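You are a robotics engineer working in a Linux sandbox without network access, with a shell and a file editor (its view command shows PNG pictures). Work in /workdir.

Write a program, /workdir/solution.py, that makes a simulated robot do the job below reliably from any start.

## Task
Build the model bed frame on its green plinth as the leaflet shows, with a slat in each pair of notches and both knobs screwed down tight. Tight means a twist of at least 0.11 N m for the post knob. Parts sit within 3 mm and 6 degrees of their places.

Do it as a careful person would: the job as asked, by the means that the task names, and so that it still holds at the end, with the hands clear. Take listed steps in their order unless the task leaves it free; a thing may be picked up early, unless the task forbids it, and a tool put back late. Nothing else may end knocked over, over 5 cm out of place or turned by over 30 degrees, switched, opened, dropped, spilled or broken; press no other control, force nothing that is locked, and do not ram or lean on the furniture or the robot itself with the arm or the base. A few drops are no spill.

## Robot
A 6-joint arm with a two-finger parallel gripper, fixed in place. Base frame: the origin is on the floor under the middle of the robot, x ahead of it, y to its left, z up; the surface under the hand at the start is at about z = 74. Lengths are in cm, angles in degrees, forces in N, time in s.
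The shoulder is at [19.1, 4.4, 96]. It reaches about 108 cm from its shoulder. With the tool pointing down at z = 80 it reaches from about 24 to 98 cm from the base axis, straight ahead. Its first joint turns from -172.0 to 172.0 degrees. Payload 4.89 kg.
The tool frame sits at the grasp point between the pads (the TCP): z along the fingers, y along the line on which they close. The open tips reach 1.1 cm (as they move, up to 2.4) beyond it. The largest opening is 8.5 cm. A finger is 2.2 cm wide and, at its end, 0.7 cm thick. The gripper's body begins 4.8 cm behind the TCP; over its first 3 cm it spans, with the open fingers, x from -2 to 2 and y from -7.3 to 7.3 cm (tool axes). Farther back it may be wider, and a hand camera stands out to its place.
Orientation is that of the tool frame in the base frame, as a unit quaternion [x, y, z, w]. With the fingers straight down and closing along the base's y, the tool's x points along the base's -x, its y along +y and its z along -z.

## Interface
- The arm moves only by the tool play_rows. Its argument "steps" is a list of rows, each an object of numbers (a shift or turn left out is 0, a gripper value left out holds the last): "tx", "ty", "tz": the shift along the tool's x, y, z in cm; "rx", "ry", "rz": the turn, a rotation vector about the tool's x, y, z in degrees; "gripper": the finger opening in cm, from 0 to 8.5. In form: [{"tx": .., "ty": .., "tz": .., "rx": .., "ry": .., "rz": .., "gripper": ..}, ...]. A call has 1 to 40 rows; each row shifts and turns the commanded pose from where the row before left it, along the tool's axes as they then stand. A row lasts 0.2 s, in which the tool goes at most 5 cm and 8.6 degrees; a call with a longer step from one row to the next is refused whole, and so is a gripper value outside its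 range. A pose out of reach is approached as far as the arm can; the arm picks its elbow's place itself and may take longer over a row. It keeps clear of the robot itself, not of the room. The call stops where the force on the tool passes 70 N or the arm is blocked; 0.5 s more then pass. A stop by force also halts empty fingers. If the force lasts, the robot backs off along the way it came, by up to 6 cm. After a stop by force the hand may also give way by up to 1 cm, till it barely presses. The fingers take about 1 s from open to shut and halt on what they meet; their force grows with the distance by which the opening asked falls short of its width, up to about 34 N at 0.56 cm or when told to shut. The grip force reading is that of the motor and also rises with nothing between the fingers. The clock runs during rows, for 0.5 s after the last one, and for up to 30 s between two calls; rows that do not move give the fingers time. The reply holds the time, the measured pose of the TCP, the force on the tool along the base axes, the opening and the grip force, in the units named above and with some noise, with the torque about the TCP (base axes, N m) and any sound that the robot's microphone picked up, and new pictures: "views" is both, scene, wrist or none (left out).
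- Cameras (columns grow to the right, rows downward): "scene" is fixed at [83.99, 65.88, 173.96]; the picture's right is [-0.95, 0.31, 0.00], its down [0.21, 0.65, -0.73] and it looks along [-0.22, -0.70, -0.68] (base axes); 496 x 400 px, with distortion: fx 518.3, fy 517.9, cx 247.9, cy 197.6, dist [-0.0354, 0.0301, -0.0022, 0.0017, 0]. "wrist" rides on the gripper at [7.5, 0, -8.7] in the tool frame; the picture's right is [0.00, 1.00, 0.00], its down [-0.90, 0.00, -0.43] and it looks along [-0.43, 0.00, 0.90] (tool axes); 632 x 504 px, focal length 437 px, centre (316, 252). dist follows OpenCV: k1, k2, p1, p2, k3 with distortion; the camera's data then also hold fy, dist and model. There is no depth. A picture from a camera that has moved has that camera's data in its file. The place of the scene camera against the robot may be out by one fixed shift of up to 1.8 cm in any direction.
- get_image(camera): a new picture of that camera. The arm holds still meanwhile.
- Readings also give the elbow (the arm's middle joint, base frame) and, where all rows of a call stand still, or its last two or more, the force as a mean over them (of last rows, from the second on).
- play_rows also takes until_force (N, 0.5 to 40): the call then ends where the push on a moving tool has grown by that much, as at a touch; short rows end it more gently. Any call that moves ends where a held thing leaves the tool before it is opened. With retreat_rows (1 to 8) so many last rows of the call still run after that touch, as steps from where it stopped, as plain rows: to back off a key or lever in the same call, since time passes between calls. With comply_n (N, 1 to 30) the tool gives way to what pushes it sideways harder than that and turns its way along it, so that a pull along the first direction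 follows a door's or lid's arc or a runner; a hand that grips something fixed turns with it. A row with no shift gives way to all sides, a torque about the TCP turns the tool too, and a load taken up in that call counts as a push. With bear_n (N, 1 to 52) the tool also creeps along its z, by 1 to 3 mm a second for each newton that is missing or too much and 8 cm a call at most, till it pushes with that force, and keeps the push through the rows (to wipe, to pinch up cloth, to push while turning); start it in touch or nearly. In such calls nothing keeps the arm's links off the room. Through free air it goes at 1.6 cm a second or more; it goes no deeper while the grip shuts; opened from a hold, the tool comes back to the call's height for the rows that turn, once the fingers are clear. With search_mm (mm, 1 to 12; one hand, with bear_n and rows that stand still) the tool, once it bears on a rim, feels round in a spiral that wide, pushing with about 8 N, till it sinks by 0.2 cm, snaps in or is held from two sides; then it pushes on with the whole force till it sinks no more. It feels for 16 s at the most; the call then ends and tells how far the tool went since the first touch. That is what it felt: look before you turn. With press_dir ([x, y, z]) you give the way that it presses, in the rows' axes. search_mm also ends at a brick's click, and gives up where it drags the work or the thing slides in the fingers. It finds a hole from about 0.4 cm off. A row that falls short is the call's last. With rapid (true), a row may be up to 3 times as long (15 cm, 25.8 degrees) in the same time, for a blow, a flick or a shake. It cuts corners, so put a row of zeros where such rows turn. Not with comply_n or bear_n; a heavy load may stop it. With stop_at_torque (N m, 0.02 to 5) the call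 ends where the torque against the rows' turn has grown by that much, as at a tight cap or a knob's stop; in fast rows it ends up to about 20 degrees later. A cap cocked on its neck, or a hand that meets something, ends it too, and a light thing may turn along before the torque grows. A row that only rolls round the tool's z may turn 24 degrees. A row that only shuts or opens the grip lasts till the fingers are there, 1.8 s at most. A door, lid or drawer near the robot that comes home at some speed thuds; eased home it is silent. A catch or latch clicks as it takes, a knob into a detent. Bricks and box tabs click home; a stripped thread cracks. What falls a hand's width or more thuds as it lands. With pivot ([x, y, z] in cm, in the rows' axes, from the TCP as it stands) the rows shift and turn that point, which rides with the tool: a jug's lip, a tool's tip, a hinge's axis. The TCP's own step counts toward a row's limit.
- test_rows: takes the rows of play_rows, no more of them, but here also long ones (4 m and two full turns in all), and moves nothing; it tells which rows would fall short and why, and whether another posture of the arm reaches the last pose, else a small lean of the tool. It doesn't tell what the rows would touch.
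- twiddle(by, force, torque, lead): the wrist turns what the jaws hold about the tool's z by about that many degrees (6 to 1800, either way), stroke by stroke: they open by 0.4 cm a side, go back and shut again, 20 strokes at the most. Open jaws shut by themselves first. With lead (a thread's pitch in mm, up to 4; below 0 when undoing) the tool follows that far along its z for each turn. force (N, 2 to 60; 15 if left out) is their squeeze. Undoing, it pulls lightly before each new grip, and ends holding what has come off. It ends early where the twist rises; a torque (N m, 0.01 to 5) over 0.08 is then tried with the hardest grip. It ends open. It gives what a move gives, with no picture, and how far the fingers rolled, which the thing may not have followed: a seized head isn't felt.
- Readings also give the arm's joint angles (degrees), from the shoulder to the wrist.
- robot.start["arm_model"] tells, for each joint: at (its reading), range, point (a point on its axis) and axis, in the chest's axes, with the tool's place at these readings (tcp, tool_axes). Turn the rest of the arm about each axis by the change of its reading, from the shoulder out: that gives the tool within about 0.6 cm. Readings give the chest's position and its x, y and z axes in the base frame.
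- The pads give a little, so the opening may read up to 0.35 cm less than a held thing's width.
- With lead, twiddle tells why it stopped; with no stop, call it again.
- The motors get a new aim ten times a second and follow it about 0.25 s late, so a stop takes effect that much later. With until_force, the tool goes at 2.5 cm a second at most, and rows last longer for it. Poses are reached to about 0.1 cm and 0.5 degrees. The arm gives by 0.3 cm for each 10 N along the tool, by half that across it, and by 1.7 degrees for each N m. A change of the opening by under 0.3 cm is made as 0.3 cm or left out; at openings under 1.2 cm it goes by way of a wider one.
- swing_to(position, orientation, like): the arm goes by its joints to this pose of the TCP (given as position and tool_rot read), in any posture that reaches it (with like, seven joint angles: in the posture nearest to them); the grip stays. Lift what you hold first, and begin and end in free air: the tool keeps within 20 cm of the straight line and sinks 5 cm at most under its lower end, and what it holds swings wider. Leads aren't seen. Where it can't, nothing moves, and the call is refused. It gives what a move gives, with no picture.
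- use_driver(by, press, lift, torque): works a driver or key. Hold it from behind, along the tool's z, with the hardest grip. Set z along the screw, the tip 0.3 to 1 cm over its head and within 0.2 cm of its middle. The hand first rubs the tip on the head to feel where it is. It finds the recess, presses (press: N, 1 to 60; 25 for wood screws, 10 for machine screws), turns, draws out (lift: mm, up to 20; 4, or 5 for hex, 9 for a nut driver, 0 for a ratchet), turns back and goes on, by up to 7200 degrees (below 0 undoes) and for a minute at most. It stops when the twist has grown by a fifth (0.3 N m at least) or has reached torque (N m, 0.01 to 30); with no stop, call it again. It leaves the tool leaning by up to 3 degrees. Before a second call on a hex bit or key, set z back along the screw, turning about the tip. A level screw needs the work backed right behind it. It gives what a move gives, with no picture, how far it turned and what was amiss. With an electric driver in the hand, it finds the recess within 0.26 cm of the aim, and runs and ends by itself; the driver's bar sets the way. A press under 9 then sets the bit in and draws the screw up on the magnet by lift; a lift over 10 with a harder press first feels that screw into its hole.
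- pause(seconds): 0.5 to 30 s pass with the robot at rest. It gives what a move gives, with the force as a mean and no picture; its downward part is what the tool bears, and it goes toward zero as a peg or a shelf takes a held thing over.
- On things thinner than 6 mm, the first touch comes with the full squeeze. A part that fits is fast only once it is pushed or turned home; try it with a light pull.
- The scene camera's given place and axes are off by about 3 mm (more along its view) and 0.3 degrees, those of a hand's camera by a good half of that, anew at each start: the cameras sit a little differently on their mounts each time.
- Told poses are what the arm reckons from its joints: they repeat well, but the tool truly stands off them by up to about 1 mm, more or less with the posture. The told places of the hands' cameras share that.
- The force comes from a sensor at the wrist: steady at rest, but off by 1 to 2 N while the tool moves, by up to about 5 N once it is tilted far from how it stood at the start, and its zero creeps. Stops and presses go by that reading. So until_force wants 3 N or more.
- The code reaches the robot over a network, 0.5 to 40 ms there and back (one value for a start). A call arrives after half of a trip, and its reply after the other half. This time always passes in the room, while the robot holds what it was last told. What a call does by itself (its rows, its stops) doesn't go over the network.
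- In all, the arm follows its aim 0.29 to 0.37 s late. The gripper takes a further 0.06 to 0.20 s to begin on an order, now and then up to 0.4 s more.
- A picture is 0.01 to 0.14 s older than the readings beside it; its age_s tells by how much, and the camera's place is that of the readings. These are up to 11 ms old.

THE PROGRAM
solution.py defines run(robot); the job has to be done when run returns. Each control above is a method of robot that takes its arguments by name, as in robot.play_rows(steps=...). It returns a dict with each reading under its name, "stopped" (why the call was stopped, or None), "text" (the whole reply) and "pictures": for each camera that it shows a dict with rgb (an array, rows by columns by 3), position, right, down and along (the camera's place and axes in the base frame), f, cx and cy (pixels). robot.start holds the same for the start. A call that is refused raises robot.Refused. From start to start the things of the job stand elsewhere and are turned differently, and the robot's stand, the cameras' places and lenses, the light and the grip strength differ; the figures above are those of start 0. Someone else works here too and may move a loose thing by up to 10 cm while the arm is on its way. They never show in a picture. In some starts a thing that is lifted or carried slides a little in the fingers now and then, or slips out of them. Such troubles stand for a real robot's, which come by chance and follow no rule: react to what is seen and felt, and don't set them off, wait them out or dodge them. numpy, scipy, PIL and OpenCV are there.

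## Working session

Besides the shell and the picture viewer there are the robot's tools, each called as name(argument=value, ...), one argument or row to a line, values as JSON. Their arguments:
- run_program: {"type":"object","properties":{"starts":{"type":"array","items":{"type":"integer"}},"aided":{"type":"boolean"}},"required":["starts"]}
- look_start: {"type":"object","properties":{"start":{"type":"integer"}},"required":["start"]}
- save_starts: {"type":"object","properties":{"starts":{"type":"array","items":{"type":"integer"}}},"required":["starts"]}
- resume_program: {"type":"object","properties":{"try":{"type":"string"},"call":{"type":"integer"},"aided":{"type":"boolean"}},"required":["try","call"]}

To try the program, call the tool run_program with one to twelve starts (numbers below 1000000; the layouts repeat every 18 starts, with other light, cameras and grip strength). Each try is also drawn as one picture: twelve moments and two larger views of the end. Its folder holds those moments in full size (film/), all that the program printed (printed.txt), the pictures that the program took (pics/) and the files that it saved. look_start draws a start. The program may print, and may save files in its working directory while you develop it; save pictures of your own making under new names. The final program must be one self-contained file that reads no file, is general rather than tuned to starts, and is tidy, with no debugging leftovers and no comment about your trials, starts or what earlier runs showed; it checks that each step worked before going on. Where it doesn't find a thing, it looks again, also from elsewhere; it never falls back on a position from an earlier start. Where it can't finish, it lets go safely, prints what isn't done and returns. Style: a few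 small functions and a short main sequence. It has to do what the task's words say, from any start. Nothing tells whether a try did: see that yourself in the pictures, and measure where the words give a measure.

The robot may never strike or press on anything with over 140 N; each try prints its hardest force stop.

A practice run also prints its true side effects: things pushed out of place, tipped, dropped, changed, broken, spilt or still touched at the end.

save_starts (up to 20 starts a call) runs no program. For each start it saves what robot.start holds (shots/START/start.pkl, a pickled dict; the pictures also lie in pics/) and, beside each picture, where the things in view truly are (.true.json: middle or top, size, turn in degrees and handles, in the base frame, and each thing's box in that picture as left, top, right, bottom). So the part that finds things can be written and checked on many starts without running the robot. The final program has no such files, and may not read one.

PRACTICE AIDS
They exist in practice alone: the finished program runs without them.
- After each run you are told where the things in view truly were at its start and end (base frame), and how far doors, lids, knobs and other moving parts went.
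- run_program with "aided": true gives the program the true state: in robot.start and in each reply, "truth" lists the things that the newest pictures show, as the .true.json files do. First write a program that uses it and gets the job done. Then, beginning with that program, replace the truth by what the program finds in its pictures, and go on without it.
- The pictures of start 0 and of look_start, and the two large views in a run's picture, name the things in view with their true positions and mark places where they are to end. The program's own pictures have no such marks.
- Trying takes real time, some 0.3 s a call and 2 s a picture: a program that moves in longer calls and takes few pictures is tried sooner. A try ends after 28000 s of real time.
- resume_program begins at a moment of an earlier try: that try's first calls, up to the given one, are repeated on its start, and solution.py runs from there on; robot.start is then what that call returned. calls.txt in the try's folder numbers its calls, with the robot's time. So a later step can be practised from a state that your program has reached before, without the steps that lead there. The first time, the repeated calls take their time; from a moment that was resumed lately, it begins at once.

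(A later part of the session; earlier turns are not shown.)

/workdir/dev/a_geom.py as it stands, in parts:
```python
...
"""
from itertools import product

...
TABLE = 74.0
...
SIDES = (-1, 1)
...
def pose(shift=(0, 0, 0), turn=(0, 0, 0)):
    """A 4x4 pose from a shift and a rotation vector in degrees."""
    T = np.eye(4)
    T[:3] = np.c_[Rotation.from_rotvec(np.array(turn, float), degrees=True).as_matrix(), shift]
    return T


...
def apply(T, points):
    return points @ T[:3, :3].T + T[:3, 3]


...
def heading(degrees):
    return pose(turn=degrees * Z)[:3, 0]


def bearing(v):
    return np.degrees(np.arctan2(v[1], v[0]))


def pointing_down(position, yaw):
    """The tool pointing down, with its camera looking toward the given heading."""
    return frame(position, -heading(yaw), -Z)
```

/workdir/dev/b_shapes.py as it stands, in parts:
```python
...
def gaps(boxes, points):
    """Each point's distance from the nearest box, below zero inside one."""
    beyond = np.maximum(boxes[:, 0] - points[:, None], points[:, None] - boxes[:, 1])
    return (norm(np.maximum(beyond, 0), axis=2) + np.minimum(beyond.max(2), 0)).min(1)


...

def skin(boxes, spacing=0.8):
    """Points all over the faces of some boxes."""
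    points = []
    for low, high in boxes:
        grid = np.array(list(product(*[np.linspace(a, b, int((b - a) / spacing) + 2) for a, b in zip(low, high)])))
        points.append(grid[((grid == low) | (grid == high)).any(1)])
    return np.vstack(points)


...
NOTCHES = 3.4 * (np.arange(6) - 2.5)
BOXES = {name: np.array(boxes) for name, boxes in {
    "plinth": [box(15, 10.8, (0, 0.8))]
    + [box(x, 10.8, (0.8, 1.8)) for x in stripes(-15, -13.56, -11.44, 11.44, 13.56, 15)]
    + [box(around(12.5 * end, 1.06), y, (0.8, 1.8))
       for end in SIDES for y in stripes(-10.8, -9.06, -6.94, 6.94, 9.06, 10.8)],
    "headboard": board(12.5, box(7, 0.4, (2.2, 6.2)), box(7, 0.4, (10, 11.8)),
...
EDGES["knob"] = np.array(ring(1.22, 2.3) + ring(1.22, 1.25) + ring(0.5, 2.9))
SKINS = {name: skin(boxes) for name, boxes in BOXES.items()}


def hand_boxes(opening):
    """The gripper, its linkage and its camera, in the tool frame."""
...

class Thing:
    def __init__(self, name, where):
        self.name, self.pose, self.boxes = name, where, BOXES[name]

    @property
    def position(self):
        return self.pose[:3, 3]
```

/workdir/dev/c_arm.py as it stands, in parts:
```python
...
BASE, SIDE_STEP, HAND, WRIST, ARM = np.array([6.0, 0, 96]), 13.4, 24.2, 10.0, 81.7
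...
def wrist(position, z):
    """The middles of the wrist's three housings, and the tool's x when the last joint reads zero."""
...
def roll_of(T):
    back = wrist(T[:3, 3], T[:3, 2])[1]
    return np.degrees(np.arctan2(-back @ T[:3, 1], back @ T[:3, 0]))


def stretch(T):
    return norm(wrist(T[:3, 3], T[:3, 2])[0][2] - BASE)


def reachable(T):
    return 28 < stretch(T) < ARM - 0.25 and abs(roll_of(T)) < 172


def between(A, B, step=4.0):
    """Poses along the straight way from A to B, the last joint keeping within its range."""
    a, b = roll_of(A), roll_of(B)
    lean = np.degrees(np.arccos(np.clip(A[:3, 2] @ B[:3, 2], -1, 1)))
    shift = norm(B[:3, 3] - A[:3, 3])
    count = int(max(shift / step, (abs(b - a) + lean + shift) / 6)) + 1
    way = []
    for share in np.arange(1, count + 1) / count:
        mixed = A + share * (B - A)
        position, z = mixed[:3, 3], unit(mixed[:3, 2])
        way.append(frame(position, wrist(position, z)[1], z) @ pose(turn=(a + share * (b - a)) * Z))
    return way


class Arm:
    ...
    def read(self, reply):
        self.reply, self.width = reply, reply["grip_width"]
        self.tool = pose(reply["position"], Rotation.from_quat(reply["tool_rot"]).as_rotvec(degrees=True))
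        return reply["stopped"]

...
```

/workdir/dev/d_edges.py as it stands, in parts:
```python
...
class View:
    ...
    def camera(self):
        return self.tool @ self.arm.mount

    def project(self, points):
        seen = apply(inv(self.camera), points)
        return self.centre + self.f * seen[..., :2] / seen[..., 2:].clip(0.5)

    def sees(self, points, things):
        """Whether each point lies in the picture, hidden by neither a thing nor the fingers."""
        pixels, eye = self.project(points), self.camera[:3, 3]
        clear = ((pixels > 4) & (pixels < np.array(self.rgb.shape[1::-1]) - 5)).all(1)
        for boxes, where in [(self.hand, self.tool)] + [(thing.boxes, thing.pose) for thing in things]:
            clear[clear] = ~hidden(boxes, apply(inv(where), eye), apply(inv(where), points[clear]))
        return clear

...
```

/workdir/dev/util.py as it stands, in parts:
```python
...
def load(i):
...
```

View /workdir/start0/pics/000_scene.png

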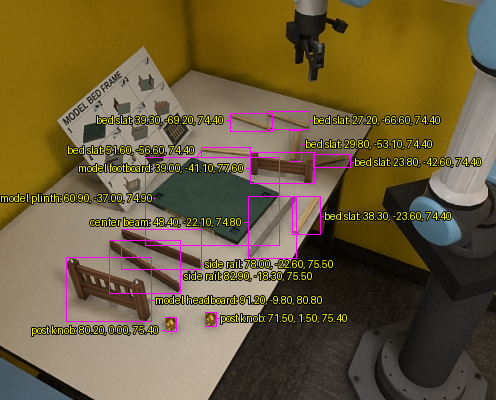

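```bash
cd /workdir; ls tmp shots/0 shots/0/pics runs; cat dev/exp_survey.py; cat shots/0/pics/*scene*.true.json | head -c 2500; cat tmp/t1.py
```

```text
runs:
002_start1
003_start0
004_start0
005_start11
006_start3
007_start3
008_start3
009_start0
009_start1
009_start2
010_start10
010_start3
010_start4
010_start5
010_start6
010_start7
010_start8
010_start9
011_start11
011_start12
011_start13
011_start14
011_start15
011_start16
011_start17

shots/0:
pics
start.pkl

shots/0/pics:
000_scene.json
000_scene.png
000_scene.true.json
000_wrist.json
000_wrist.png
000_wrist.true.json

tmp:
a.png
b.png
base.py
fit.pkl
g1.py
g2.py
g3.py
g4.py
leaf.py
m0.png
m1.png
mont.py
p11.pkl
rect.py
t1.py

import pickle
def run(robot):
    arm = Arm(robot)
    out=[]
    def snap(tag):
        o=robot.get_image(camera='wrist'); out.append(dict(tag=tag,pic=o['pictures']['wrist'],tool=arm.tool,width=arm.width,truth=o['truth']))
    t=[x for x in robot.start['truth'] if 'plinth' in x['name']][0]
    c=np.array(t['centre']); az=np.degrees(np.arctan2(c[1],c[0]))
    arm.move(pose((0,0,8))@arm.tool)
    for d,r in ((-42,66),(-22,50),(0,66),(20,50),(38,66)):
        s=arm.move(looking_down(r*heading(az+d)+115*Z,az+d)); snap('survey')
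        if s: print(s)
    for d,h in ((135,98),(45,94),(-45,98),(-135,94)):
        T=looking_down(np.r_[c[:2],h],az+d-10)
        s=arm.move(T); snap('calib')
        if s or abs(roll_of(arm.tool)-arm.reply['joint angles'][-1])>1: print(s,roll_of(arm.tool),arm.reply['joint angles'],reachable(T))
    pickle.dump(out,open('pics.pkl','wb'))
{"time_s": 0.0, "things": [{"name": "model plinth", "centre": [60.9, -37.0, 74.9], "size": [30.0, 21.6, 1.8], "yaw": -49.0, "tilt": 0, "foot_top_z": [74.0, 75.8], "box": [145, 157, 279, 245]}, {"name": "model headboard", "centre": [91.2, -9.8, 80.8], "size": [3.4, 18.0, 13.6], "yaw": -128.0, "tilt": 0, "foot_top_z": [74.0, 87.6], "box": [66, 257, 151, 321]}, {"name": "model footboard", "centre": [39.0, -41.1, 77.6], "size": [3.4, 18.0, 7.2], "yaw": -121.0, "tilt": 0, "foot_top_z": [74.0, 81.2], "box": [250, 152, 314, 183]}, {"name": "side rail", "centre": [78.0, -22.6, 75.5], "size": [22.8, 1.7, 3.0], "yaw": 137.0, "tilt": 0, "foot_top_z": [74.0, 77.0], "box": [121, 229, 201, 269]}, {"name": "side rail", "centre": [82.9, -18.3, 75.5], "size": [22.8, 1.7, 3.0], "yaw": 126.0, "tilt": 0, "foot_top_z": [74.0, 77.0], "box": [109, 240, 180, 293]}, {"name": "center beam", "centre": [48.4, -22.1, 74.8], "size": [24.0, 1.2, 1.6], "yaw": -139.0, "tilt": 0, "foot_top_z": [74.0, 75.6], "box": [248, 196, 296, 258]}, {"name": "bed slat", "centre": [23.8, -42.6, 74.4], "size": [1.6, 15.0, 0.9], "yaw": 92.0, "tilt": 0, "foot_top_z": [74.0, 74.9], "box": [313, 154, 350, 167]}, {"name": "bed slat", "centre": [27.2, -66.6, 74.4], "size": [1.6, 15.0, 0.9], "yaw": -138.0, "tilt": 0, "foot_top_z": [74.0, 74.9], "box": [267, 111, 309, 129]}, {"name": "bed slat", "centre": [38.3, -23.6, 74.4], "size": [1.6, 15.0, 0.9], "yaw": -45.0, "tilt": 0, "foot_top_z": [74.0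, 74.9], "box": [292, 196, 320, 234]}, {"name": "bed slat", "centre": [51.6, -56.6, 74.4], "size": [1.6, 15.0, 0.9], "yaw": 63.0, "tilt": 0, "foot_top_z": [74.0, 74.9], "box": [201, 147, 250, 157]}, {"name": "bed slat", "centre": [39.3, -69.2, 74.4], "size": [1.6, 15.0, 0.9], "yaw": -138.0, "tilt": 0, "foot_top_z": [74.0, 74.9], "box": [230, 113, 272, 131]}, {"name": "bed slat", "centre": [29.8, -53.1, 74.4], "size": [1.6, 15.0, 0.9], "yaw": -30.0, "tilt": 0, "foot_top_z": [74.0, 74.9], "box": [289, 130, 301, 161]}, {"name": "post knob", "centre": [71.5, 1.5, 75.4], "size": [2.5, 2.5, 2.9], "yaw": 132.0, "tilt": 0, "foot_top_z": [74.0, 76.9], "box": [205, 312, 216, 326]}, {"name": "post knob", "centre": [80.2, 0.0, 75.4], "size": [2.5, 2.5, 2.9], "yaw": -129.0, "tilt": 0, "foot_top_z": [74.0, 76.9], "box": [165, 317, 176, 331]}]}import sys; sys.path.insert(0,'/workdir/dev')
from util import *
rng=np.random.default_rng(1)
for i in range(0,18,3):
    arm,V,T=load(i); pl=T[0]; t0=time.time()
    true=pl.pose.copy(); pl.pose=pl.pose@pose([.3,-.3,0],1.5*Z)
    q0=fit([pl],V,[pl],(.6,.6,0,0,0,3))
    q=calibrate(arm,pl,V); M=inv(MOUNT)@arm.mount
    print(i,len(T),round(q0,2),round(q,2),M[:3,3],turn_of(M),(pl.pose-true)[:2,3],round(time.time()-t0,1))
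    out=[]
    for t in T[1:]:
        if t.name=='leaflet': continue
        true=t.pose.copy(); t.pose=t.pose@pose([*rng.uniform(-.4,.4,2),0],rng.uniform(-3,3)*Z)
        q=fit([t],V[:5],[x for x in T if x.name!='leaflet'],(.6,.6,0,0,0,4*(t.name!='knob')))
        e=inv(true)@t.pose; out.append('%s %.2f/%.2f,%.1f'%(t.name[:2],q,norm(e[:2,3]),turn_of(e)[2]))
    print('  ',' '.join(out),round(time.time()-t0,1))
```

```bash
cd /workdir; cat > tmp/v1.py <<'E'
import sys; sys.path.insert(0,'/workdir/dev')
from util import *
i=int(sys.argv[1])
arm,V,T=load(i)
ims=[v.rgb[...,::-1].clip(0,255).astype(np.uint8) for v in V[:6]]
cv2.imwrite('tmp/a.png',np.vstack([np.hstack(ims[:3]),np.hstack(ims[3:6])]))
E
python tmp/v1.py 0
```

```text
(no output)
```

View /workdir/tmp/a.png

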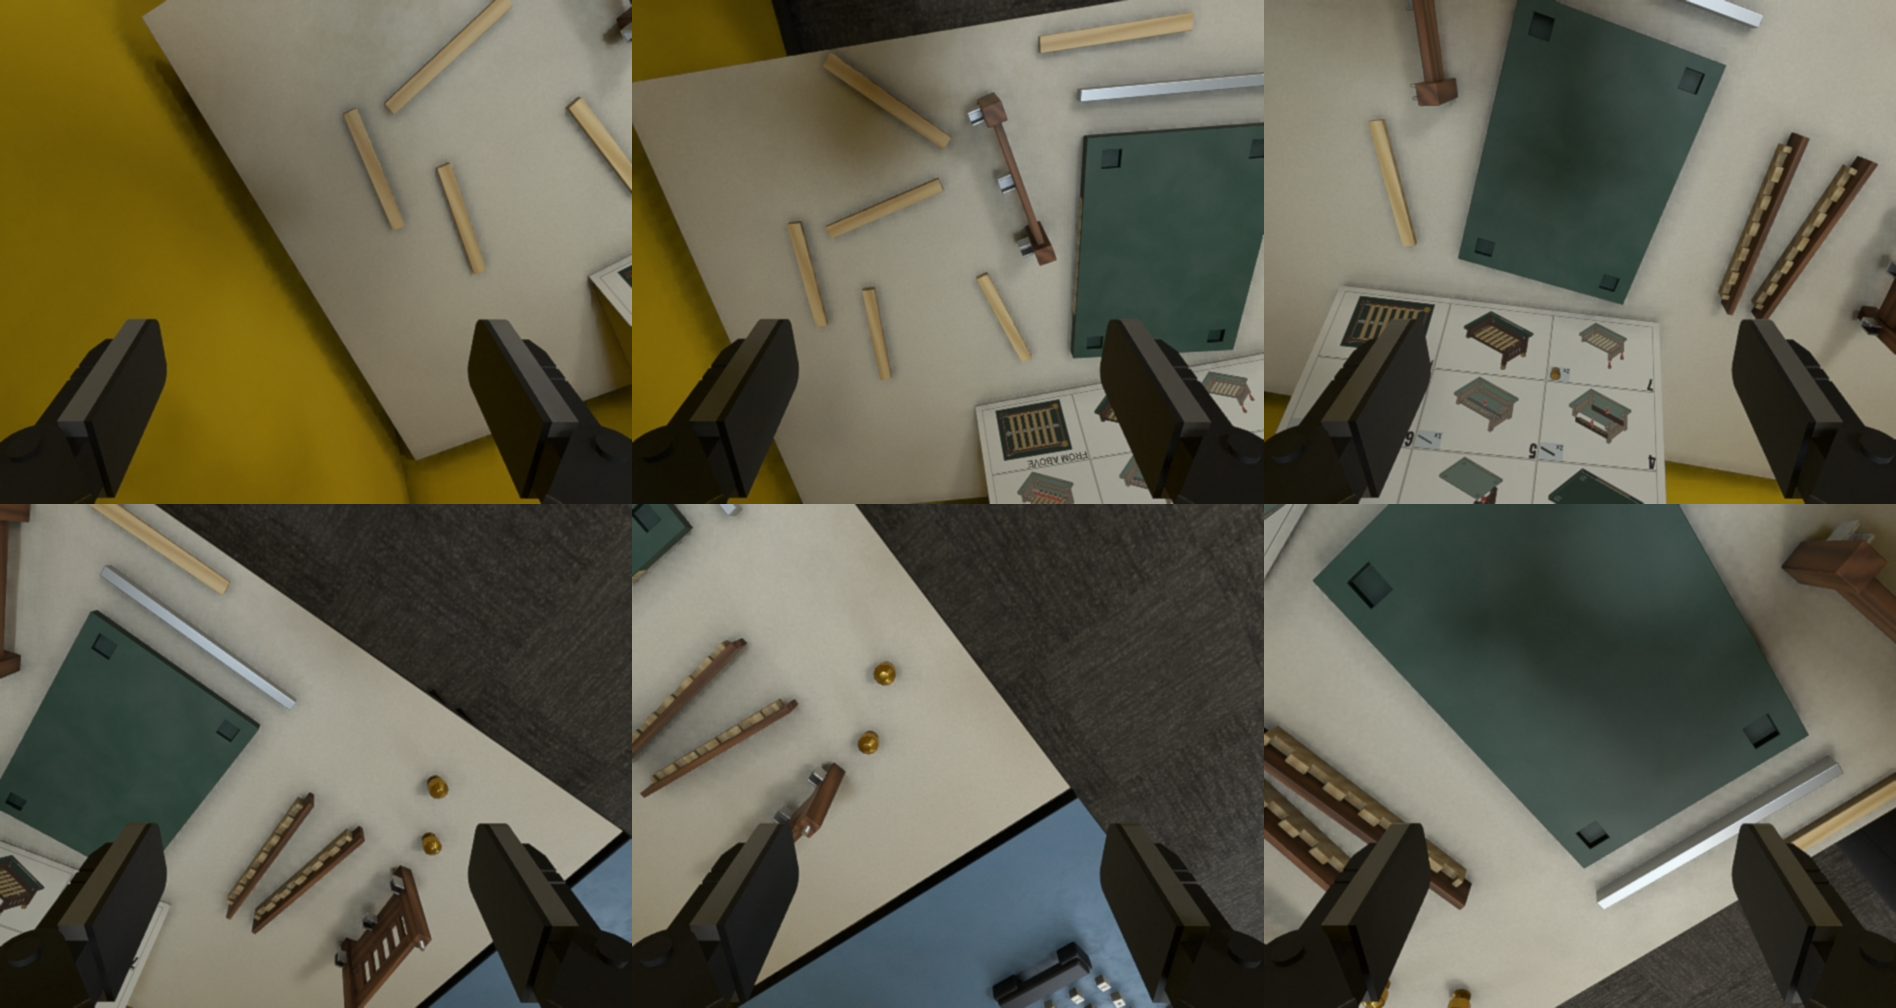

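```bash
cd /workdir; cat > tmp/v2.py <<'E'
import sys; sys.path.insert(0,'/workdir/dev')
from util import *
tiles=[]
for i in range(18):
    arm,V,T=load(i)
    xs=np.arange(0,130,.4); ys=np.arange(30,-120,-.4)
    G=np.stack([*np.meshgrid(xs,ys),np.full((len(ys),len(xs)),74.)],-1)
    acc=np.zeros(G.shape); best=np.full(G.shape[:2],1e9)
    for v in V[:5]:
        px=v.project(G).astype(np.float32); ok=v.sees(G.reshape(-1,3),[]).reshape(G.shape[:2])
        d=norm(G-v.camera[:3,3],axis=2)+1e9*~ok
        im=cv2.remap(v.rgb,px,None,cv2.INTER_LINEAR); m=(d<best)&ok; acc[m]=im[m]; best[m]=d[m]
    im=acc[...,::-1].astype(np.uint8).copy(); cv2.putText(im,str(i),(5,20),0,.7,(255,255,255),2)
    tiles.append(im)
cv2.imwrite('tmp/a.png',np.vstack([np.hstack(tiles[k:k+6]) for k in (0,6,12)]))
E
python tmp/v2.py
```

```text
(no output)
```

View /workdir/tmp/a.png

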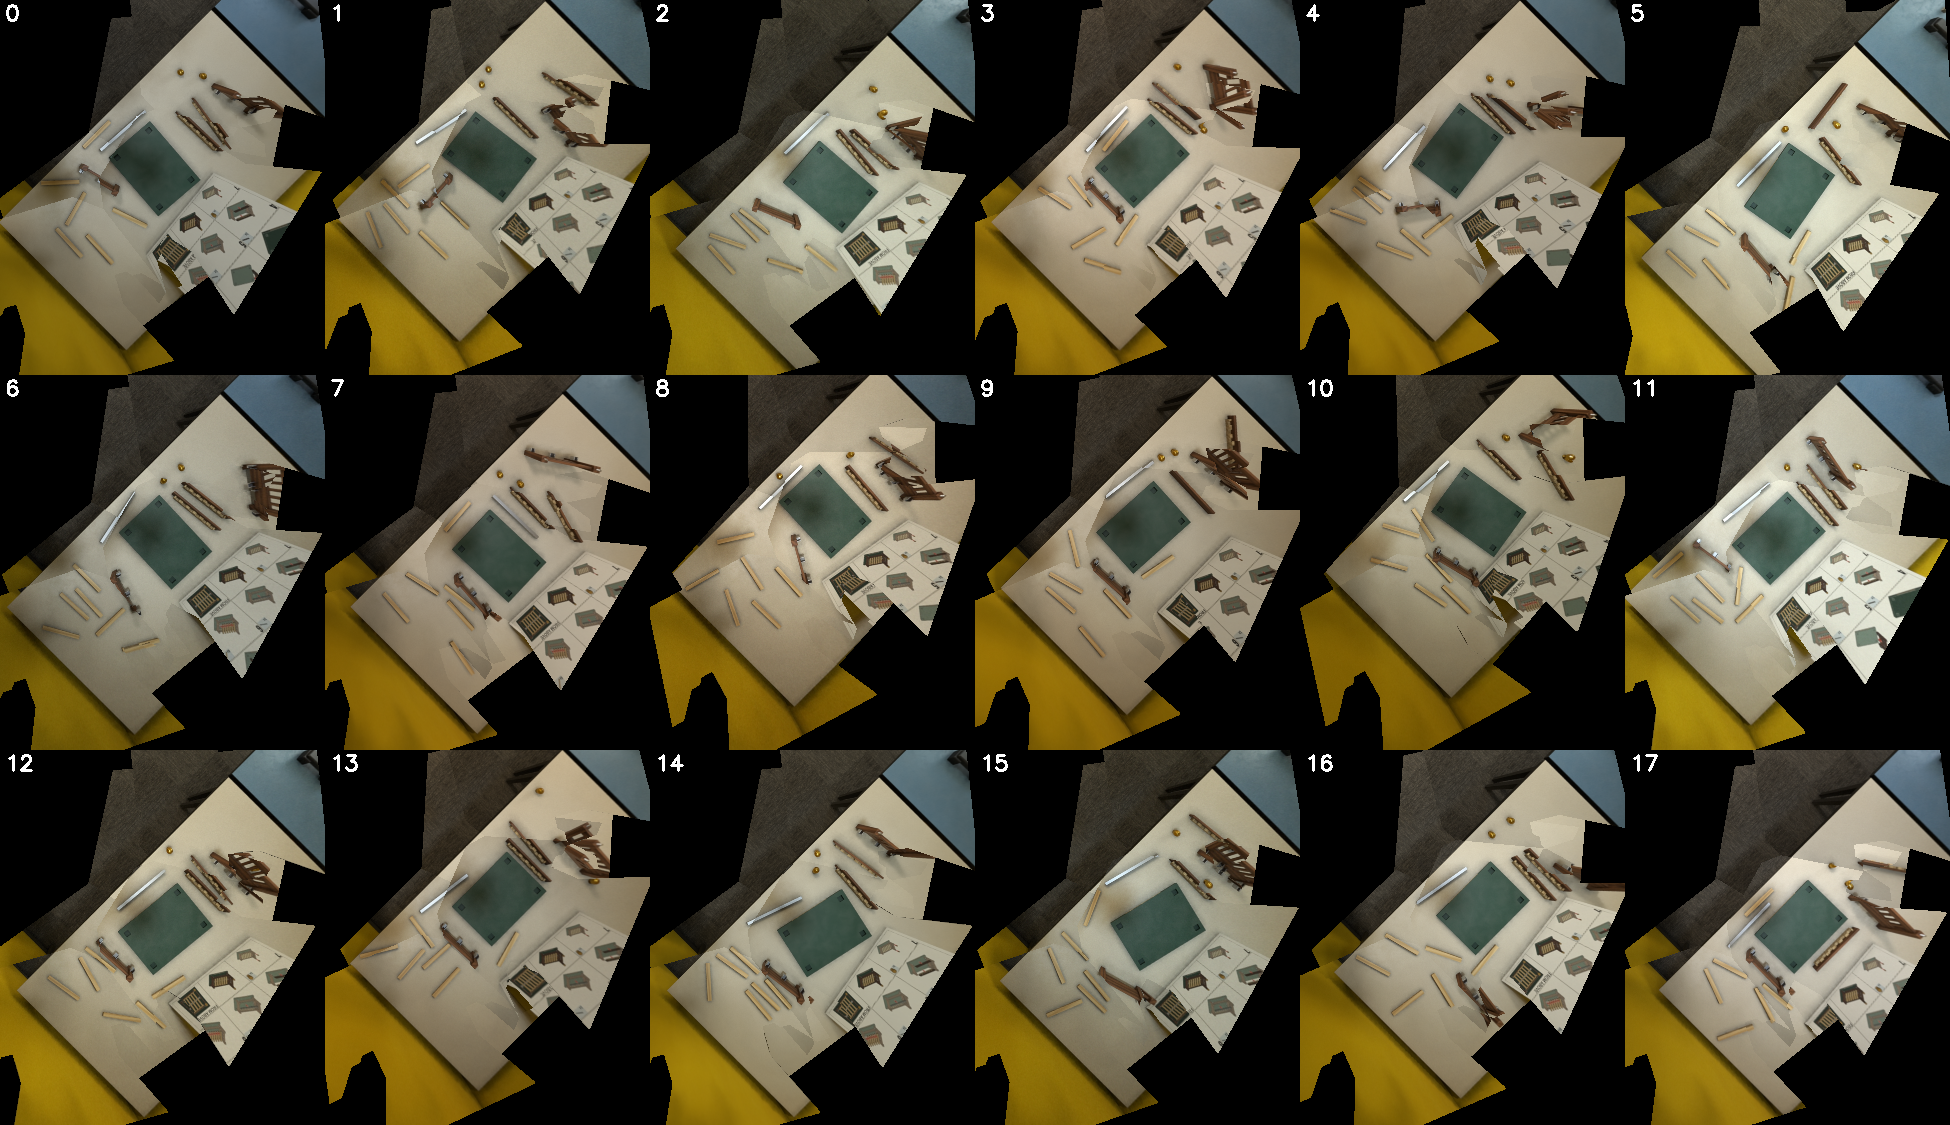

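```bash
cd /workdir; cat > tmp/v3.py <<'E'
import sys; sys.path.insert(0,'/workdir/dev')
from util import *
tiles=[]
u,w=heading(-45),heading(-135)
for i in (0,5,8,13):
    arm,V,T=load(i)
    for z in (74.,0.):
        a=np.arange(-20,140,.4); b=np.arange(-40,100,.4)
        A,B=np.meshgrid(a,b); G=A[...,None]*u+B[...,None]*w+z*Z
        acc=np.zeros(G.shape); best=np.full(G.shape[:2],1e9)
        for v in V[:2]:
            px=v.project(G).astype(np.float32); ok=v.sees(G.reshape(-1,3),[]).reshape(G.shape[:2])
            d=norm(G-v.camera[:3,3],axis=2)+1e9*~ok
            im=cv2.remap(v.rgb,px,None,cv2.INTER_LINEAR); m=(d<best)&ok; acc[m]=im[m]; best[m]=d[m]
        im=(acc[...,::-1]*1.3).clip(0,255).astype(np.uint8).copy(); cv2.putText(im,f'{i} z{z}',(5,20),0,.7,(255,255,255),2)
        for k in range(30,90,10): cv2.line(im,(0,int((k+40)/.4)),(60,int((k+40)/.4)),(255,255,255)); cv2.putText(im,str(k),(62,int((k+40)/.4)+4),0,.4,(255,255,255),1)
        for k in range(40,140,20): cv2.line(im,(int((k+20)/.4),320),(int((k+20)/.4),350),(255,255,255)); cv2.putText(im,str(k),(int((k+20)/.4),318),0,.4,(255,255,255),1)
        tiles.append(im)
cv2.imwrite('tmp/a.png',np.vstack([np.hstack(tiles[k:k+4]) for k in (0,4)]))
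for i in range(18):
    arm,V,T=load(i); lf=[t for t in T if t.name=='leaflet'][0]
    print(i,'max w %.1f'%max(t.position@w for t in T),'max u %.1f'%max(t.position@u for t in T if t is not lf),'leaf u,w %.1f %.1f'%(lf.position@u,lf.position@w), 'plinth %.1f %.1f'%(T[0].position@u,T[0].position@w))
E
python tmp/v3.py
```

```text
0 max w 27.9 max u 76.7 leaf u,w 99.0 -12.4 plinth 69.2 -16.9
1 max w 29.6 max u 79.1 leaf u,w 100.0 -24.2 plinth 68.7 -23.1
2 max w 32.0 max u 99.3 leaf u,w 112.7 -23.3 plinth 81.7 -19.1
3 max w 18.0 max u 89.1 leaf u,w 103.5 -21.8 plinth 70.8 -22.7
4 max w 26.2 max u 81.1 leaf u,w 97.8 -20.7 plinth 65.4 -23.1
5 max w 37.2 max u 107.0 leaf u,w 114.8 -16.2 plinth 78.2 -13.7
6 max w 33.7 max u 94.2 leaf u,w 103.6 -28.2 plinth 71.6 -20.9
7 max w 24.3 max u 96.6 leaf u,w 110.3 -23.6 plinth 78.0 -19.2
8 max w 22.1 max u 78.8 leaf u,w 98.1 -30.5 plinth 66.3 -31.6
9 max w 21.1 max u 86.8 leaf u,w 106.2 -26.9 plinth 68.8 -25.5
10 max w 6.9 max u 86.2 leaf u,w 95.6 -30.8 plinth 67.3 -33.1
11 max w 28.0 max u 79.3 leaf u,w 96.2 -15.3 plinth 67.5 -18.3
12 max w 28.1 max u 95.5 leaf u,w 109.0 -16.9 plinth 75.2 -17.0
13 max w 20.4 max u 90.8 leaf u,w 104.0 -25.2 plinth 69.5 -28.1
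14 max w 27.6 max u 83.3 leaf u,w 107.9 -18.5 plinth 78.7 -18.5
15 max w 26.5 max u 84.2 leaf u,w 108.9 -17.5 plinth 79.5 -22.8
16 max w 19.8 max u 95.1 leaf u,w 107.5 -34.9 plinth 74.5 -28.0
17 max w 27.3 max u 93.2 leaf u,w 114.3 -16.5 plinth 77.6 -20.9
```

View /workdir/tmp/a.png

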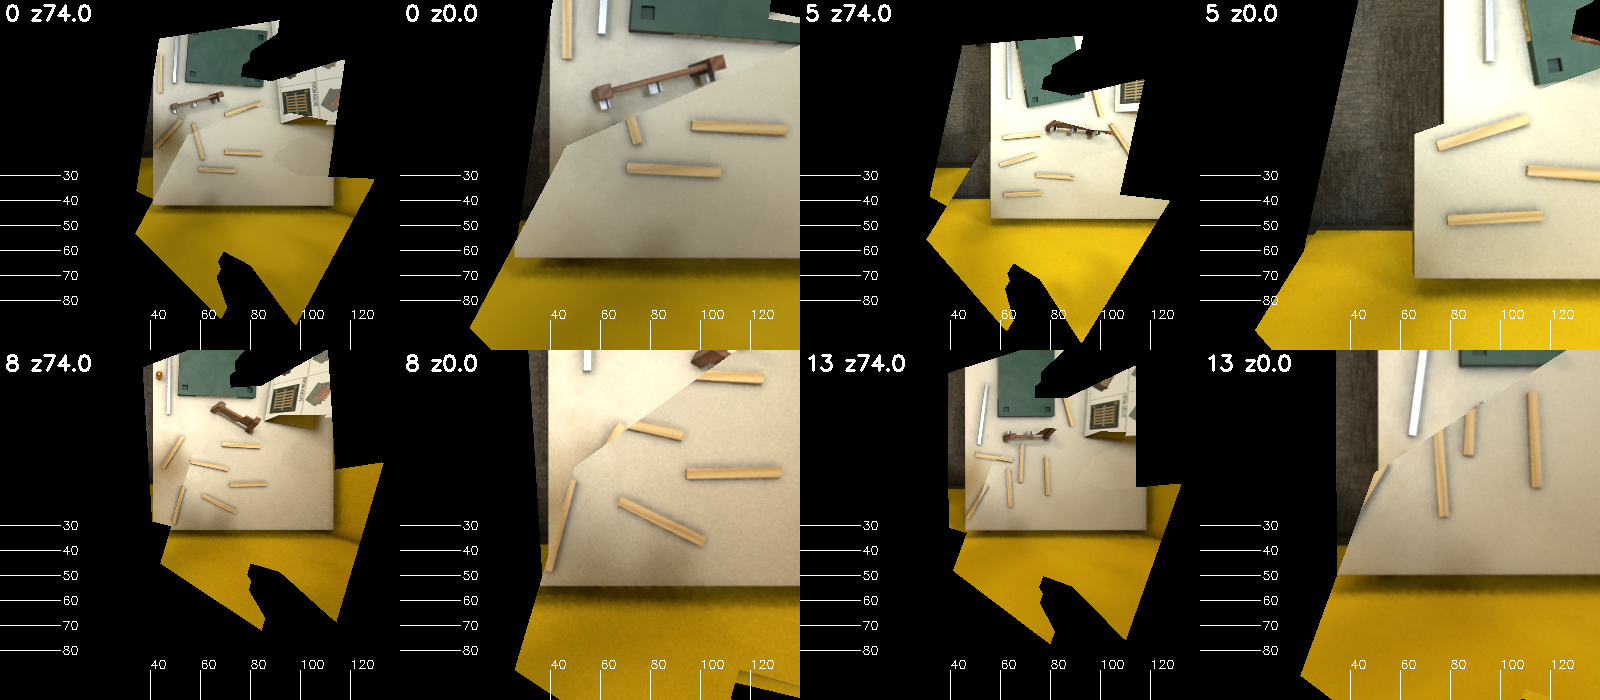

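```bash
cd /workdir; python - <<'E'
import re
s=open('dev/b_shapes.py').read()
s=s.replace('''SKINS = {name: skin(boxes) for name, boxes in BOXES.items()}
''','')
s=s.replace('''class Thing:
    def __init__(self, name, where):
        self.name, self.pose, self.boxes = name, where, BOXES[name]
''','''@lru_cache
def hand_skin(opening):
    return skin(hand_boxes(opening))


class Thing:
    def __init__(self, name, where):
        self.name, self.pose, self.boxes, self.place = name, where, BOXES[name], np.eye(4)
        self.hull = np.array([[self.boxes[:, 0].min(0), self.boxes[:, 1].max(0)]])
''')
s=s.rstrip()+'''


def clearance(points, things, least):
    """How near the points come to the things, if that is less than the given distance."""
    for thing in things:
        local = apply(inv(thing.pose), points)
        near = local[((local > thing.hull[0, 0] - least) & (local < thing.hull[0, 1] + least)).all(1)]
        if len(near) and least > 0:
            least = min(least, gaps(thing.boxes, near).min())
    return least


'''
open('dev/b_shapes.py','w').write(s)
s=open('dev/a_geom.py').read()
s=s.replace('from itertools import product','from collections import namedtuple\nfrom functools import lru_cache\nfrom itertools import product')
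s=s.replace('''def pointing_down(''','''def raised(T, height):
    return pose(height * Z) @ T


def pointing_down(''')
open('dev/a_geom.py','w').write(s)
s=open('dev/c_arm.py').read()
s=s.replace('''def between(''','''def drawn_in(T):
    """The pose, shifted toward the robot as far as it takes to be within reach."""
    while stretch(T) > ARM - 0.5:
        T = pose(-0.3 * heading(bearing(T[:3, 3] - BASE))) @ T
    return T


def room_for(T, opening, things):
    """The gap, up to 2 cm, that the hand, the wrist and the forearm leave to the things."""
    housings = wrist(T[:3, 3], T[:3, 2])[0]
    spine = np.vstack([np.linspace(a, b, 6) for a, b in zip(housings, [*housings[1:], (housings[2] + BASE) / 2])])
    return clearance(apply(T, hand_skin(opening)), things, clearance(spine, things, 8) - 6)


def between(''')
open('dev/c_arm.py','w').write(s)
E
cat > dev/f_plan.py <<'E'
# ------------------------------------------------------------------ planning

# Where a part is gripped: its middle and width across the jaws, the height of the finger tips, the best
# and the widest offset toward the camera's end; then what carries it, and how deep it is let down there.
Kind = namedtuple("Kind", "middle width tips offset span carrier depth")
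KINDS = {
    "headboard": Kind(0, 0.8, 9.0, 3, 5, "plinth", 1.0),
    "footboard": Kind(0, 0.8, 4.3, 3, 5, "plinth", 1.0),
    "rail": Kind(0.45, 1.7, 0.4, 0, 7, "board", 4.2),
    "beam": Kind(0, 1.2, 0.3, 4.5, 6.5, "board", 4.2),
    "slat": Kind(0, 1.6, 0.2, 1, 4, "rail", 0.6),
    "knob": Kind(0, 2.4, 0.9, 0, 0, "headboard", 1.1),
}
STEPS = [("headboard", pose((-12.5, 0, 0.8), -90 * Z)), ("footboard", pose((12.5, 0, 0.8), 90 * Z)),
         ("rail", pose((0, -8, 3.8))), ("rail", pose((0, 8, 3.8), 180 * Z)), ("beam", pose((0, 0, 3.4))),
         *[("slat", pose((x, 0, 5), 90 * Z)) for x in NOTCHES],
         *[("knob", pose((-12.5, 8 * side, 13.3))) for side in SIDES]]


@lru_cache
def grasps(name):
    """The tool poses, in the part's frame, by which it can be held, each with its cost."""
    kind, found = KINDS[name], []
    offsets = [x for x in kind.offset + np.arange(-12, 12) if abs(x) <= kind.span]
    for yaw, offset, tilt in product(range(0, 360, 30 if name == "knob" else 180), offsets, range(-40, 41, 5)):
        tips = pose((0, kind.middle, kind.tips + 1.1 * abs(np.sin(np.radians(tilt))))) @ pointing_down(0 * Z, yaw)
        found.append((abs(tilt) / 8 + abs(offset - kind.offset) / 2,
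                      tips @ pose(offset * X, tilt * Y) @ pose(-2.4 * Z)))
    return found


def stances(name):
    """The poses, in its place's frame, in which a part may be let go, each with its cost.
    A slat may lean with one edge in the notches, to keep the hand off the headboard."""
    yaws = {"knob": range(0, 360, 30), "slat": (0, 180), "beam": (0, 180)}.get(name, [0])
    found = [(0, np.eye(4))]
    for side, lean in product(SIDES, (12, 15, 18, 21) if name == "slat" else ()):
        found.append((lean / 3, pose((0, 0.7 * side, 0.25), -lean * side * X) @ pose(-0.8 * side * Y)))
    return [(cost, stance @ pose(turn=yaw * Z)) for (cost, stance), yaw in product(found, yaws)]


def strain(T, opening, things):
    """What it costs to have the tool here; infinite where it can't be."""
    if not (reachable(T) and reachable(raised(T, 2))) or apply(T, hand_skin(opening))[:, 2].min() < TABLE:
        return np.inf
    gap = min(room_for(raised(T, height), opening, things) for height in (0, 4))
    return np.inf if gap < 0.15 else 1 / gap + max(0, abs(roll_of(T)) - 120) / 50


def plan(part, goals, things):
    """The cheapest grasp that serves both where the part is and at one of its goals: cost, grasp, goal."""
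    others, width = [thing for thing in things if thing is not part], KINDS[part.name].width
    options = sorted(((a + b, grasp, goal) for (a, grasp), (b, goal) in product(grasps(part.name), goals)),
                     key=lambda option: option[0])
    best, picks = (np.inf, None, None), {}
    for cost, grasp, goal in options:
        if cost + 1 >= best[0]:
            break
        if id(grasp) not in picks:
            picks[id(grasp)] = strain(part.pose @ grasp, width + 1.2, others)
        cost += picks[id(grasp)]
        if cost < best[0]:
            cost += strain(goal @ grasp, width + 0.6, others)
        if cost < best[0]:
            best = cost, grasp, goal
    return best


E
cat > tmp/t2.py <<'E'
import sys; sys.path.insert(0,'/workdir/dev')
from util import *
for i in range(18):
    arm,V,T0=load(i)
    for flip in (0,180):
        T=[Thing(t.name,t.pose) for t in T0]; bed=T[0].pose@pose(turn=flip*Z); out=[]; t0=time.time(); done=[]
        for name,place in STEPS:
            goals=[(c,bed@place@s) for c,s in stances(name)]
            res=[(plan(p,goals,T),p) for p in T if p.name==name and p not in done]
            (c,g,goal),p=min(res,key=lambda r:r[0][0])
            if g is None: out.append(name[:2]+' ---')
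            else:
                tilt=np.degrees(np.arcsin(g[:3,0]@Z)); off=(g@pose(2.4*Z))[0,3]*np.sign(g[0,0]); lean=np.degrees(np.arccos(goal[2,2].clip(-1,1)))
                out.append('%s %.1f'%(name[:2],c)+(' t%d'%round(tilt) if abs(tilt)>1 else '')+(' o%.1f'%off if abs(off-KINDS[name].offset)>.1 else '')+(' l%d'%round(lean) if lean>1 else ''))
            p.pose=bed@place; done.append(p)
        print(i,'head r%.0f'%norm((bed@STEPS[0][1])[:2,3]),'|'.join(out),'%.0fs'%(time.time()-t0),flush=True)
E
python tmp/t2.py
```

```text
0 head r59 he 1.0|fo 1.0|ra 1.8|ra 1.1|be 14.9 t40 o-6.5|sl 9.2 o3.0 l18|sl 6.7 o3.0 l12|sl 6.7 o3.0 l12|sl 6.7 o3.0 l12|sl 6.7 o3.0 l12|sl 6.9 o3.0 l12|kn 1.4|kn 1.4 282s
0 head r83 he 1.0|fo 1.0|ra 1.0|ra 1.6|be 2.2|sl 9.2 o3.0 l18|sl 6.7 o3.0 l12|sl 6.7 o3.0 l12|sl 6.7 o3.0 l12|sl 6.7 o3.0 l12|sl 6.9 o3.0 l12|kn 1.4|kn 1.4 257s
Still running in the background as job /tmp/bash_jobs.1000/391d01e0d0a6 (pid 2063).
```

```bash
cd /workdir; kill -- -$(cat /tmp/bash_jobs.1000/391d01e0d0a6/pid); python - <<'E'
s=open('dev/b_shapes.py').read()
s=s.replace('''    return skin(hand_boxes(opening))
''','''    """Points all over the hand, with a margin everywhere but at the pads."""
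    boxes = hand_boxes(opening)
    boxes[boxes[:, 1, 2] < -1] += [[-0.25], [0.25]]
    points = skin(boxes)
    return points[gaps(boxes, points) > -0.01]
''').replace("def skin(boxes, spacing=0.8):","def skin(boxes, spacing=1.2):")
s=s.replace('''    for thing in things:
        local = apply(inv(thing.pose), points)
        near = local[((local > thing.hull[0, 0] - least) & (local < thing.hull[0, 1] + least)).all(1)]
        if len(near) and least > 0:
            least = min(least, gaps(thing.boxes, near).min())
    return least
''','''    for thing in things:
        local = thing.pose[:3, :3].T @ points.T - (thing.position @ thing.pose[:3, :3])[:, None]
        near = local.T[((local > thing.hull[0] - least) & (local < thing.hull[1] + least)).all(0)]
        if len(near) and least > 0:
            least = min(least, gaps(thing.boxes, near).min())
    return least
''').replace("self.hull = np.array([[self.boxes[:, 0].min(0), self.boxes[:, 1].max(0)]])","self.hull = np.array([self.boxes[:, 0].min(0), self.boxes[:, 1].max(0)])[..., None]")
open('dev/b_shapes.py','w').write(s)
s=open('dev/f_plan.py').read()
s=s.replace("kind.offset + np.arange(-12, 12)","kind.offset + 1.5 * np.arange(-8, 8)").replace("range(-40, 41, 5)","range(-42, 43, 6)")
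s=s.replace('''    gap = min(room_for(raised(T, height), opening, things) for height in (0, 4))
    return np.inf if gap < 0.15 else 1 / gap + max(0, abs(roll_of(T)) - 120) / 50
''','''    gap = room_for(T, opening, things)
    if gap < 0.15 or room_for(raised(T, 4), opening, things) < 0.15:
        return np.inf
    return max(0, 1 - gap) + max(0, abs(roll_of(T)) - 130) / 80
''').replace("if cost + 1 >= best[0]:","if cost >= best[0]:")
open('dev/f_plan.py','w').write(s)
s=open('tmp/t2.py').read()
s=s.replace('''            res=[(plan(p,goals,T),p) for p in T if p.name==name and p not in done]
            (c,g,goal),p=min(res,key=lambda r:r[0][0])
''','''            for p in sorted([p for p in T if p.name==name and p not in done],key=lambda p:norm(p.position)):
                c,g,goal=plan(p,goals,T)
                if g is not None: break
''').replace("for i in range(18):","for i in map(int,sys.argv[1:]):")
open('tmp/t2.py','w').write(s)
E
export OMP_NUM_THREADS=1 OPENBLAS_NUM_THREADS=1; (timeout 560 python tmp/t2.py 0 1 2 3 4 5 6 7 8 > tmp/o1.txt &  timeout 560 python tmp/t2.py 9 10 11 12 13 14 15 16 17 > tmp/o2.txt; wait); cat tmp/o1.txt tmp/o2.txt
```

```text
0 head r59 he 0.0|fo 0.0|ra 0.4|ra 0.0|be ---|sl 6.8 l18|sl 4.7 l12|sl 4.7 l12|sl 4.7 l12|sl 4.7 l12|sl 4.7 l12|kn 0.0|kn 0.0 7s
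0 head r83 he 0.0|fo 0.0|ra 0.0|ra 0.2|be 0.7|sl 6.8 l18|sl 4.7 l12|sl 4.7 l12|sl 4.7 l12|sl 4.7 l12|sl 4.7 l12|kn 0.0|kn 0.0 5s
1 head r85 he 0.0|fo 0.0|ra 0.0|ra 0.4|be 0.0|sl 6.8 l18|sl 4.7 l12|sl 4.7 l12|sl 4.7 l12|sl 4.7 l12|sl 4.7 l12|kn 0.0|kn 0.0 6s
1 head r60 he 0.0|fo 0.0|ra 0.4|ra 0.0|be 0.0|sl 6.8 l18|sl 4.7 l12|sl 4.7 l12|sl 4.7 l12|sl 4.7 l12|sl 4.7 l12|kn 0.0|kn 0.0 7s
2 head r96 he ---|fo 0.0|ra 0.0|ra 0.5|be 0.0|sl 7.4 l18|sl 4.7 l12|sl 4.7 l12|sl 4.7 l12|sl 4.7 l12|sl 5.3 t-6 l12|kn 0.8 t-6|kn 0.8 t-6 8s
2 head r72 he 1.5 t-12|fo 0.2|ra 0.4|ra 0.0|be 0.0|sl 7.4 l18|sl 4.7 l12|sl 4.7 l12|sl 4.7 l12|sl 4.7 l12|sl ---|kn 0.0|kn 0.0 10s
3 head r79 he 0.0|fo 0.0|ra 5.8 t-18 o6.0|ra 0.0|be 0.0|sl 6.8 l18|sl 6.5 t-6 o2.5 l12|sl 4.7 l12|sl 4.7 l12|sl 4.7 l12|sl 4.7 l12|kn 0.0|kn 0.0 7s
3 head r71 he 0.0|fo 1.0|ra 0.6|ra 0.0|be 0.0|sl 6.8 l18|sl 6.5 t-6 o2.5 l12|sl 4.7 l12|sl 4.7 l12|sl 4.7 l12|sl 4.7 l12|kn 0.0|kn 0.0 4s
4 head r73 he 0.8 t-6|fo 0.0|ra 0.0|ra ---|be 0.0|sl 6.8 l18|sl 4.7 l12|sl 4.7 l12|sl 4.7 l12|sl 4.9 o2.5 l12|sl 4.7 l12|kn 0.0|kn 0.0 6s
4 head r68 he 1.2 o4.5|fo 0.0|ra 2.2 o3.0|ra 0.0|be 0.0|sl 6.8 l18|sl 4.7 l12|sl 4.7 l12|sl 4.7 l12|sl 4.9 o2.5 l12|sl 4.7 l12|kn 0.0|kn 0.0 7s
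5 head r80 he 0.8 t-6|fo 0.4|ra 0.0|ra 3.0 o-6.0|be 0.0|sl 6.8 l18|sl 4.7 l12|sl 4.7 l12|sl 4.7 l12|sl 6.0 t-6 l12|sl ---|kn 0.0|kn 0.0 5s
5 head r80 he 1.1 o4.5|fo 0.0|ra 0.0|ra 2.2 o-3.0|be 0.0|sl 6.8 l18|sl 4.7 l12|sl 4.7 l12|sl 4.7 l12|sl 6.4 t12 o2.5 l12|sl ---|kn 0.0|kn 0.0 6s
6 head r87 he 3.0 t-24|fo 0.0|ra 0.0|ra 0.5|be 0.0|sl 6.8 l18|sl 4.7 l12|sl 4.7 l12|sl 4.7 l12|sl 4.7 l12|sl 4.7 l12|kn 0.0|kn 0.0 9s
6 head r63 he 3.0 t-24|fo 0.0|ra 0.5|ra 0.0|be 1.4 o6.0|sl 6.8 l18|sl 4.7 l12|sl 4.7 l12|sl 4.7 l12|sl 4.7 l12|sl 4.7 l12|kn 0.0|kn 0.0 6s
7 head r93 he 0.0|fo 0.0|ra 0.0|ra 0.2|be 0.5|sl 6.8 l18|sl 4.7 l12|sl 4.7 l12|sl 5.3 l12|sl 4.7 l12|sl 5.3 t-6 l12|kn 0.0|kn 0.0 6s
7 head r68 he 0.0|fo 0.0|ra 0.4|ra 0.0|be 0.5|sl 6.8 l18|sl 4.7 l12|sl 4.7 l12|sl 5.3 l12|sl 4.7 l12|sl 5.3 t-6 l12|kn 0.0|kn 0.0 6s
8 head r63 he 0.0|fo 0.0|ra 0.3|ra 0.3|be 0.8 o6.0|sl 6.8 l18|sl 4.7 l12|sl 4.7 l12|sl 4.7 l12|sl 4.7 l12|sl 4.7 l12|kn 0.0|kn 0.0 5s
8 head r85 he 0.0|fo 0.0|ra 0.0|ra 0.0|be 0.8 o6.0|sl 6.8 l18|sl 4.7 l12|sl 4.7 l12|sl 4.7 l12|sl 4.7 l12|sl 4.7 l12|kn 0.0|kn 0.0 5s
9 head r69 he 0.3|fo 0.4|ra 0.0|ra ---|be 0.0|sl 6.8 l18|sl 4.7 l12|sl 4.7 l12|sl 4.7 l12|sl 4.7 l12|sl 4.7 l12|kn 0.0|kn 0.0 5s
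9 head r79 he 0.0|fo 0.0|ra 0.0|ra ---|be 0.0|sl 6.8 l18|sl 4.7 l12|sl 4.7 l12|sl 4.7 l12|sl 4.7 l12|sl 4.7 l12|kn 0.0|kn 0.0 5s
10 head r63 he 0.0|fo 0.0|ra 0.2|ra 2.0 t12|be 0.0|sl 6.8 l18|sl 5.3 l12|sl 4.7 l12|sl 4.7 l12|sl 4.7 l12|sl 4.7 l12|kn 0.0|kn 2.2 t-18 5s
10 head r87 he 0.0|fo 0.0|ra 0.0|ra 1.5 t12|be 0.0|sl 6.8 l18|sl 4.7 l12|sl 4.7 l12|sl 4.7 l12|sl 4.7 l12|sl 4.7 l12|kn 0.0|kn 2.2 t-18 5s
11 head r74 he 0.0|fo 0.0|ra 0.0|ra ---|be 0.0|sl 6.8 l18|sl 4.7 l12|sl 4.7 l12|sl 4.7 l12|sl 4.7 l12|sl 4.7 l12|kn 0.0|kn 0.0 7s
11 head r68 he 0.1|fo 0.2|ra 0.6|ra 0.0|be 0.0|sl 6.8 l18|sl 4.7 l12|sl 4.7 l12|sl 5.0 l12|sl 4.7 l12|sl 4.7 l12|kn 0.0|kn 0.0 7s
12 head r82 he 0.0|fo 0.0|ra 0.2|ra 0.0|be 0.0|sl 6.8 l18|sl 4.7 l12|sl 4.7 l12|sl 4.7 l12|sl 4.8 l12|sl 4.7 l12|kn 0.0|kn 1.5 t-12 5s
12 head r74 he 0.3|fo 0.4|ra 0.0|ra 0.0|be 0.0|sl 6.8 l18|sl 4.7 l12|sl 4.7 l12|sl 4.7 l12|sl 4.8 l12|sl 4.7 l12|kn 0.0|kn 1.5 t-12 5s
13 head r80 he 0.4|fo 0.0|ra 0.0|ra ---|be 0.0|sl 6.8 l18|sl 4.7 l12|sl 4.7 l12|sl 4.7 l12|sl 4.7 l12|sl 5.0 l12|kn 0.0|kn --- 7s
13 head r71 he 0.0|fo 0.4|ra 0.0|ra ---|be 0.0|sl 6.8 l18|sl 4.7 l12|sl 4.7 l12|sl 4.7 l12|sl 4.7 l12|sl 5.6 o2.5 l12|kn 0.0|kn 3.8 t-30 6s
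14 head r87 he 0.0|fo 0.0|ra 0.0|ra 3.1 o-4.5|be 0.0|sl 6.8 l18|sl 4.7 l12|sl 4.7 l12|sl 5.2 l12|sl 4.7 l12|sl 4.7 l12|kn 0.0|kn 0.0 7s
14 head r76 he 0.3|fo 0.3|ra 0.0|ra 2.2 o-3.0|be 0.0|sl 6.8 l18|sl 4.7 l12|sl 4.7 l12|sl 5.2 l12|sl 4.7 l12|sl 4.7 l12|kn 0.0|kn 0.0 5s
15 head r90 he 0.0|fo 0.3|ra 2.0 o-3.0|ra 0.0|be 0.0|sl 6.8 l18|sl 4.7 l12|sl 4.7 l12|sl 4.7 l12|sl 4.7 l12|sl 4.7 l12|kn 0.0|kn 0.8 t-6 7s
15 head r77 he 0.5|fo 0.0|ra 1.4 t6|ra 0.0|be 0.0|sl 6.8 l18|sl 4.7 l12|sl 4.7 l12|sl 4.7 l12|sl 4.7 l12|sl 4.7 l12|kn 0.0|kn 0.0 7s
16 head r85 he ---|fo 0.0|ra 0.5|ra 1.1 t6|be 0.0|sl 6.8 l18|sl 4.7 l12|sl 4.7 l12|sl 4.7 l12|sl 4.7 l12|sl 5.1 o2.5 l12|kn 0.0|kn 0.0 6s
16 head r76 he 3.8 t-30|fo 0.4|ra 0.0|ra 1.1 t6|be 0.0|sl 6.8 l18|sl 4.7 l12|sl 4.7 l12|sl 4.7 l12|sl 4.7 l12|sl 5.1 o2.5 l12|kn 0.0|kn 0.0 4s
17 head r84 he 1.2 t-6|fo 0.0|ra 0.0|ra 2.2 t-18|be 0.0|sl 6.8 l18|sl 4.7 l12|sl 4.7 l12|sl 4.7 l12|sl 4.7 l12|sl 4.7 l12|kn 0.0|kn 0.0 4s
17 head r78 he 0.8 t-6|fo 0.5|ra 0.0|ra 2.2 t-18|be 0.0|sl 6.8 l18|sl 4.7 l12|sl 4.7 l12|sl 4.7 l12|sl 4.7 l12|sl 4.7 l12|kn 0.0|kn 0.0 4s
```

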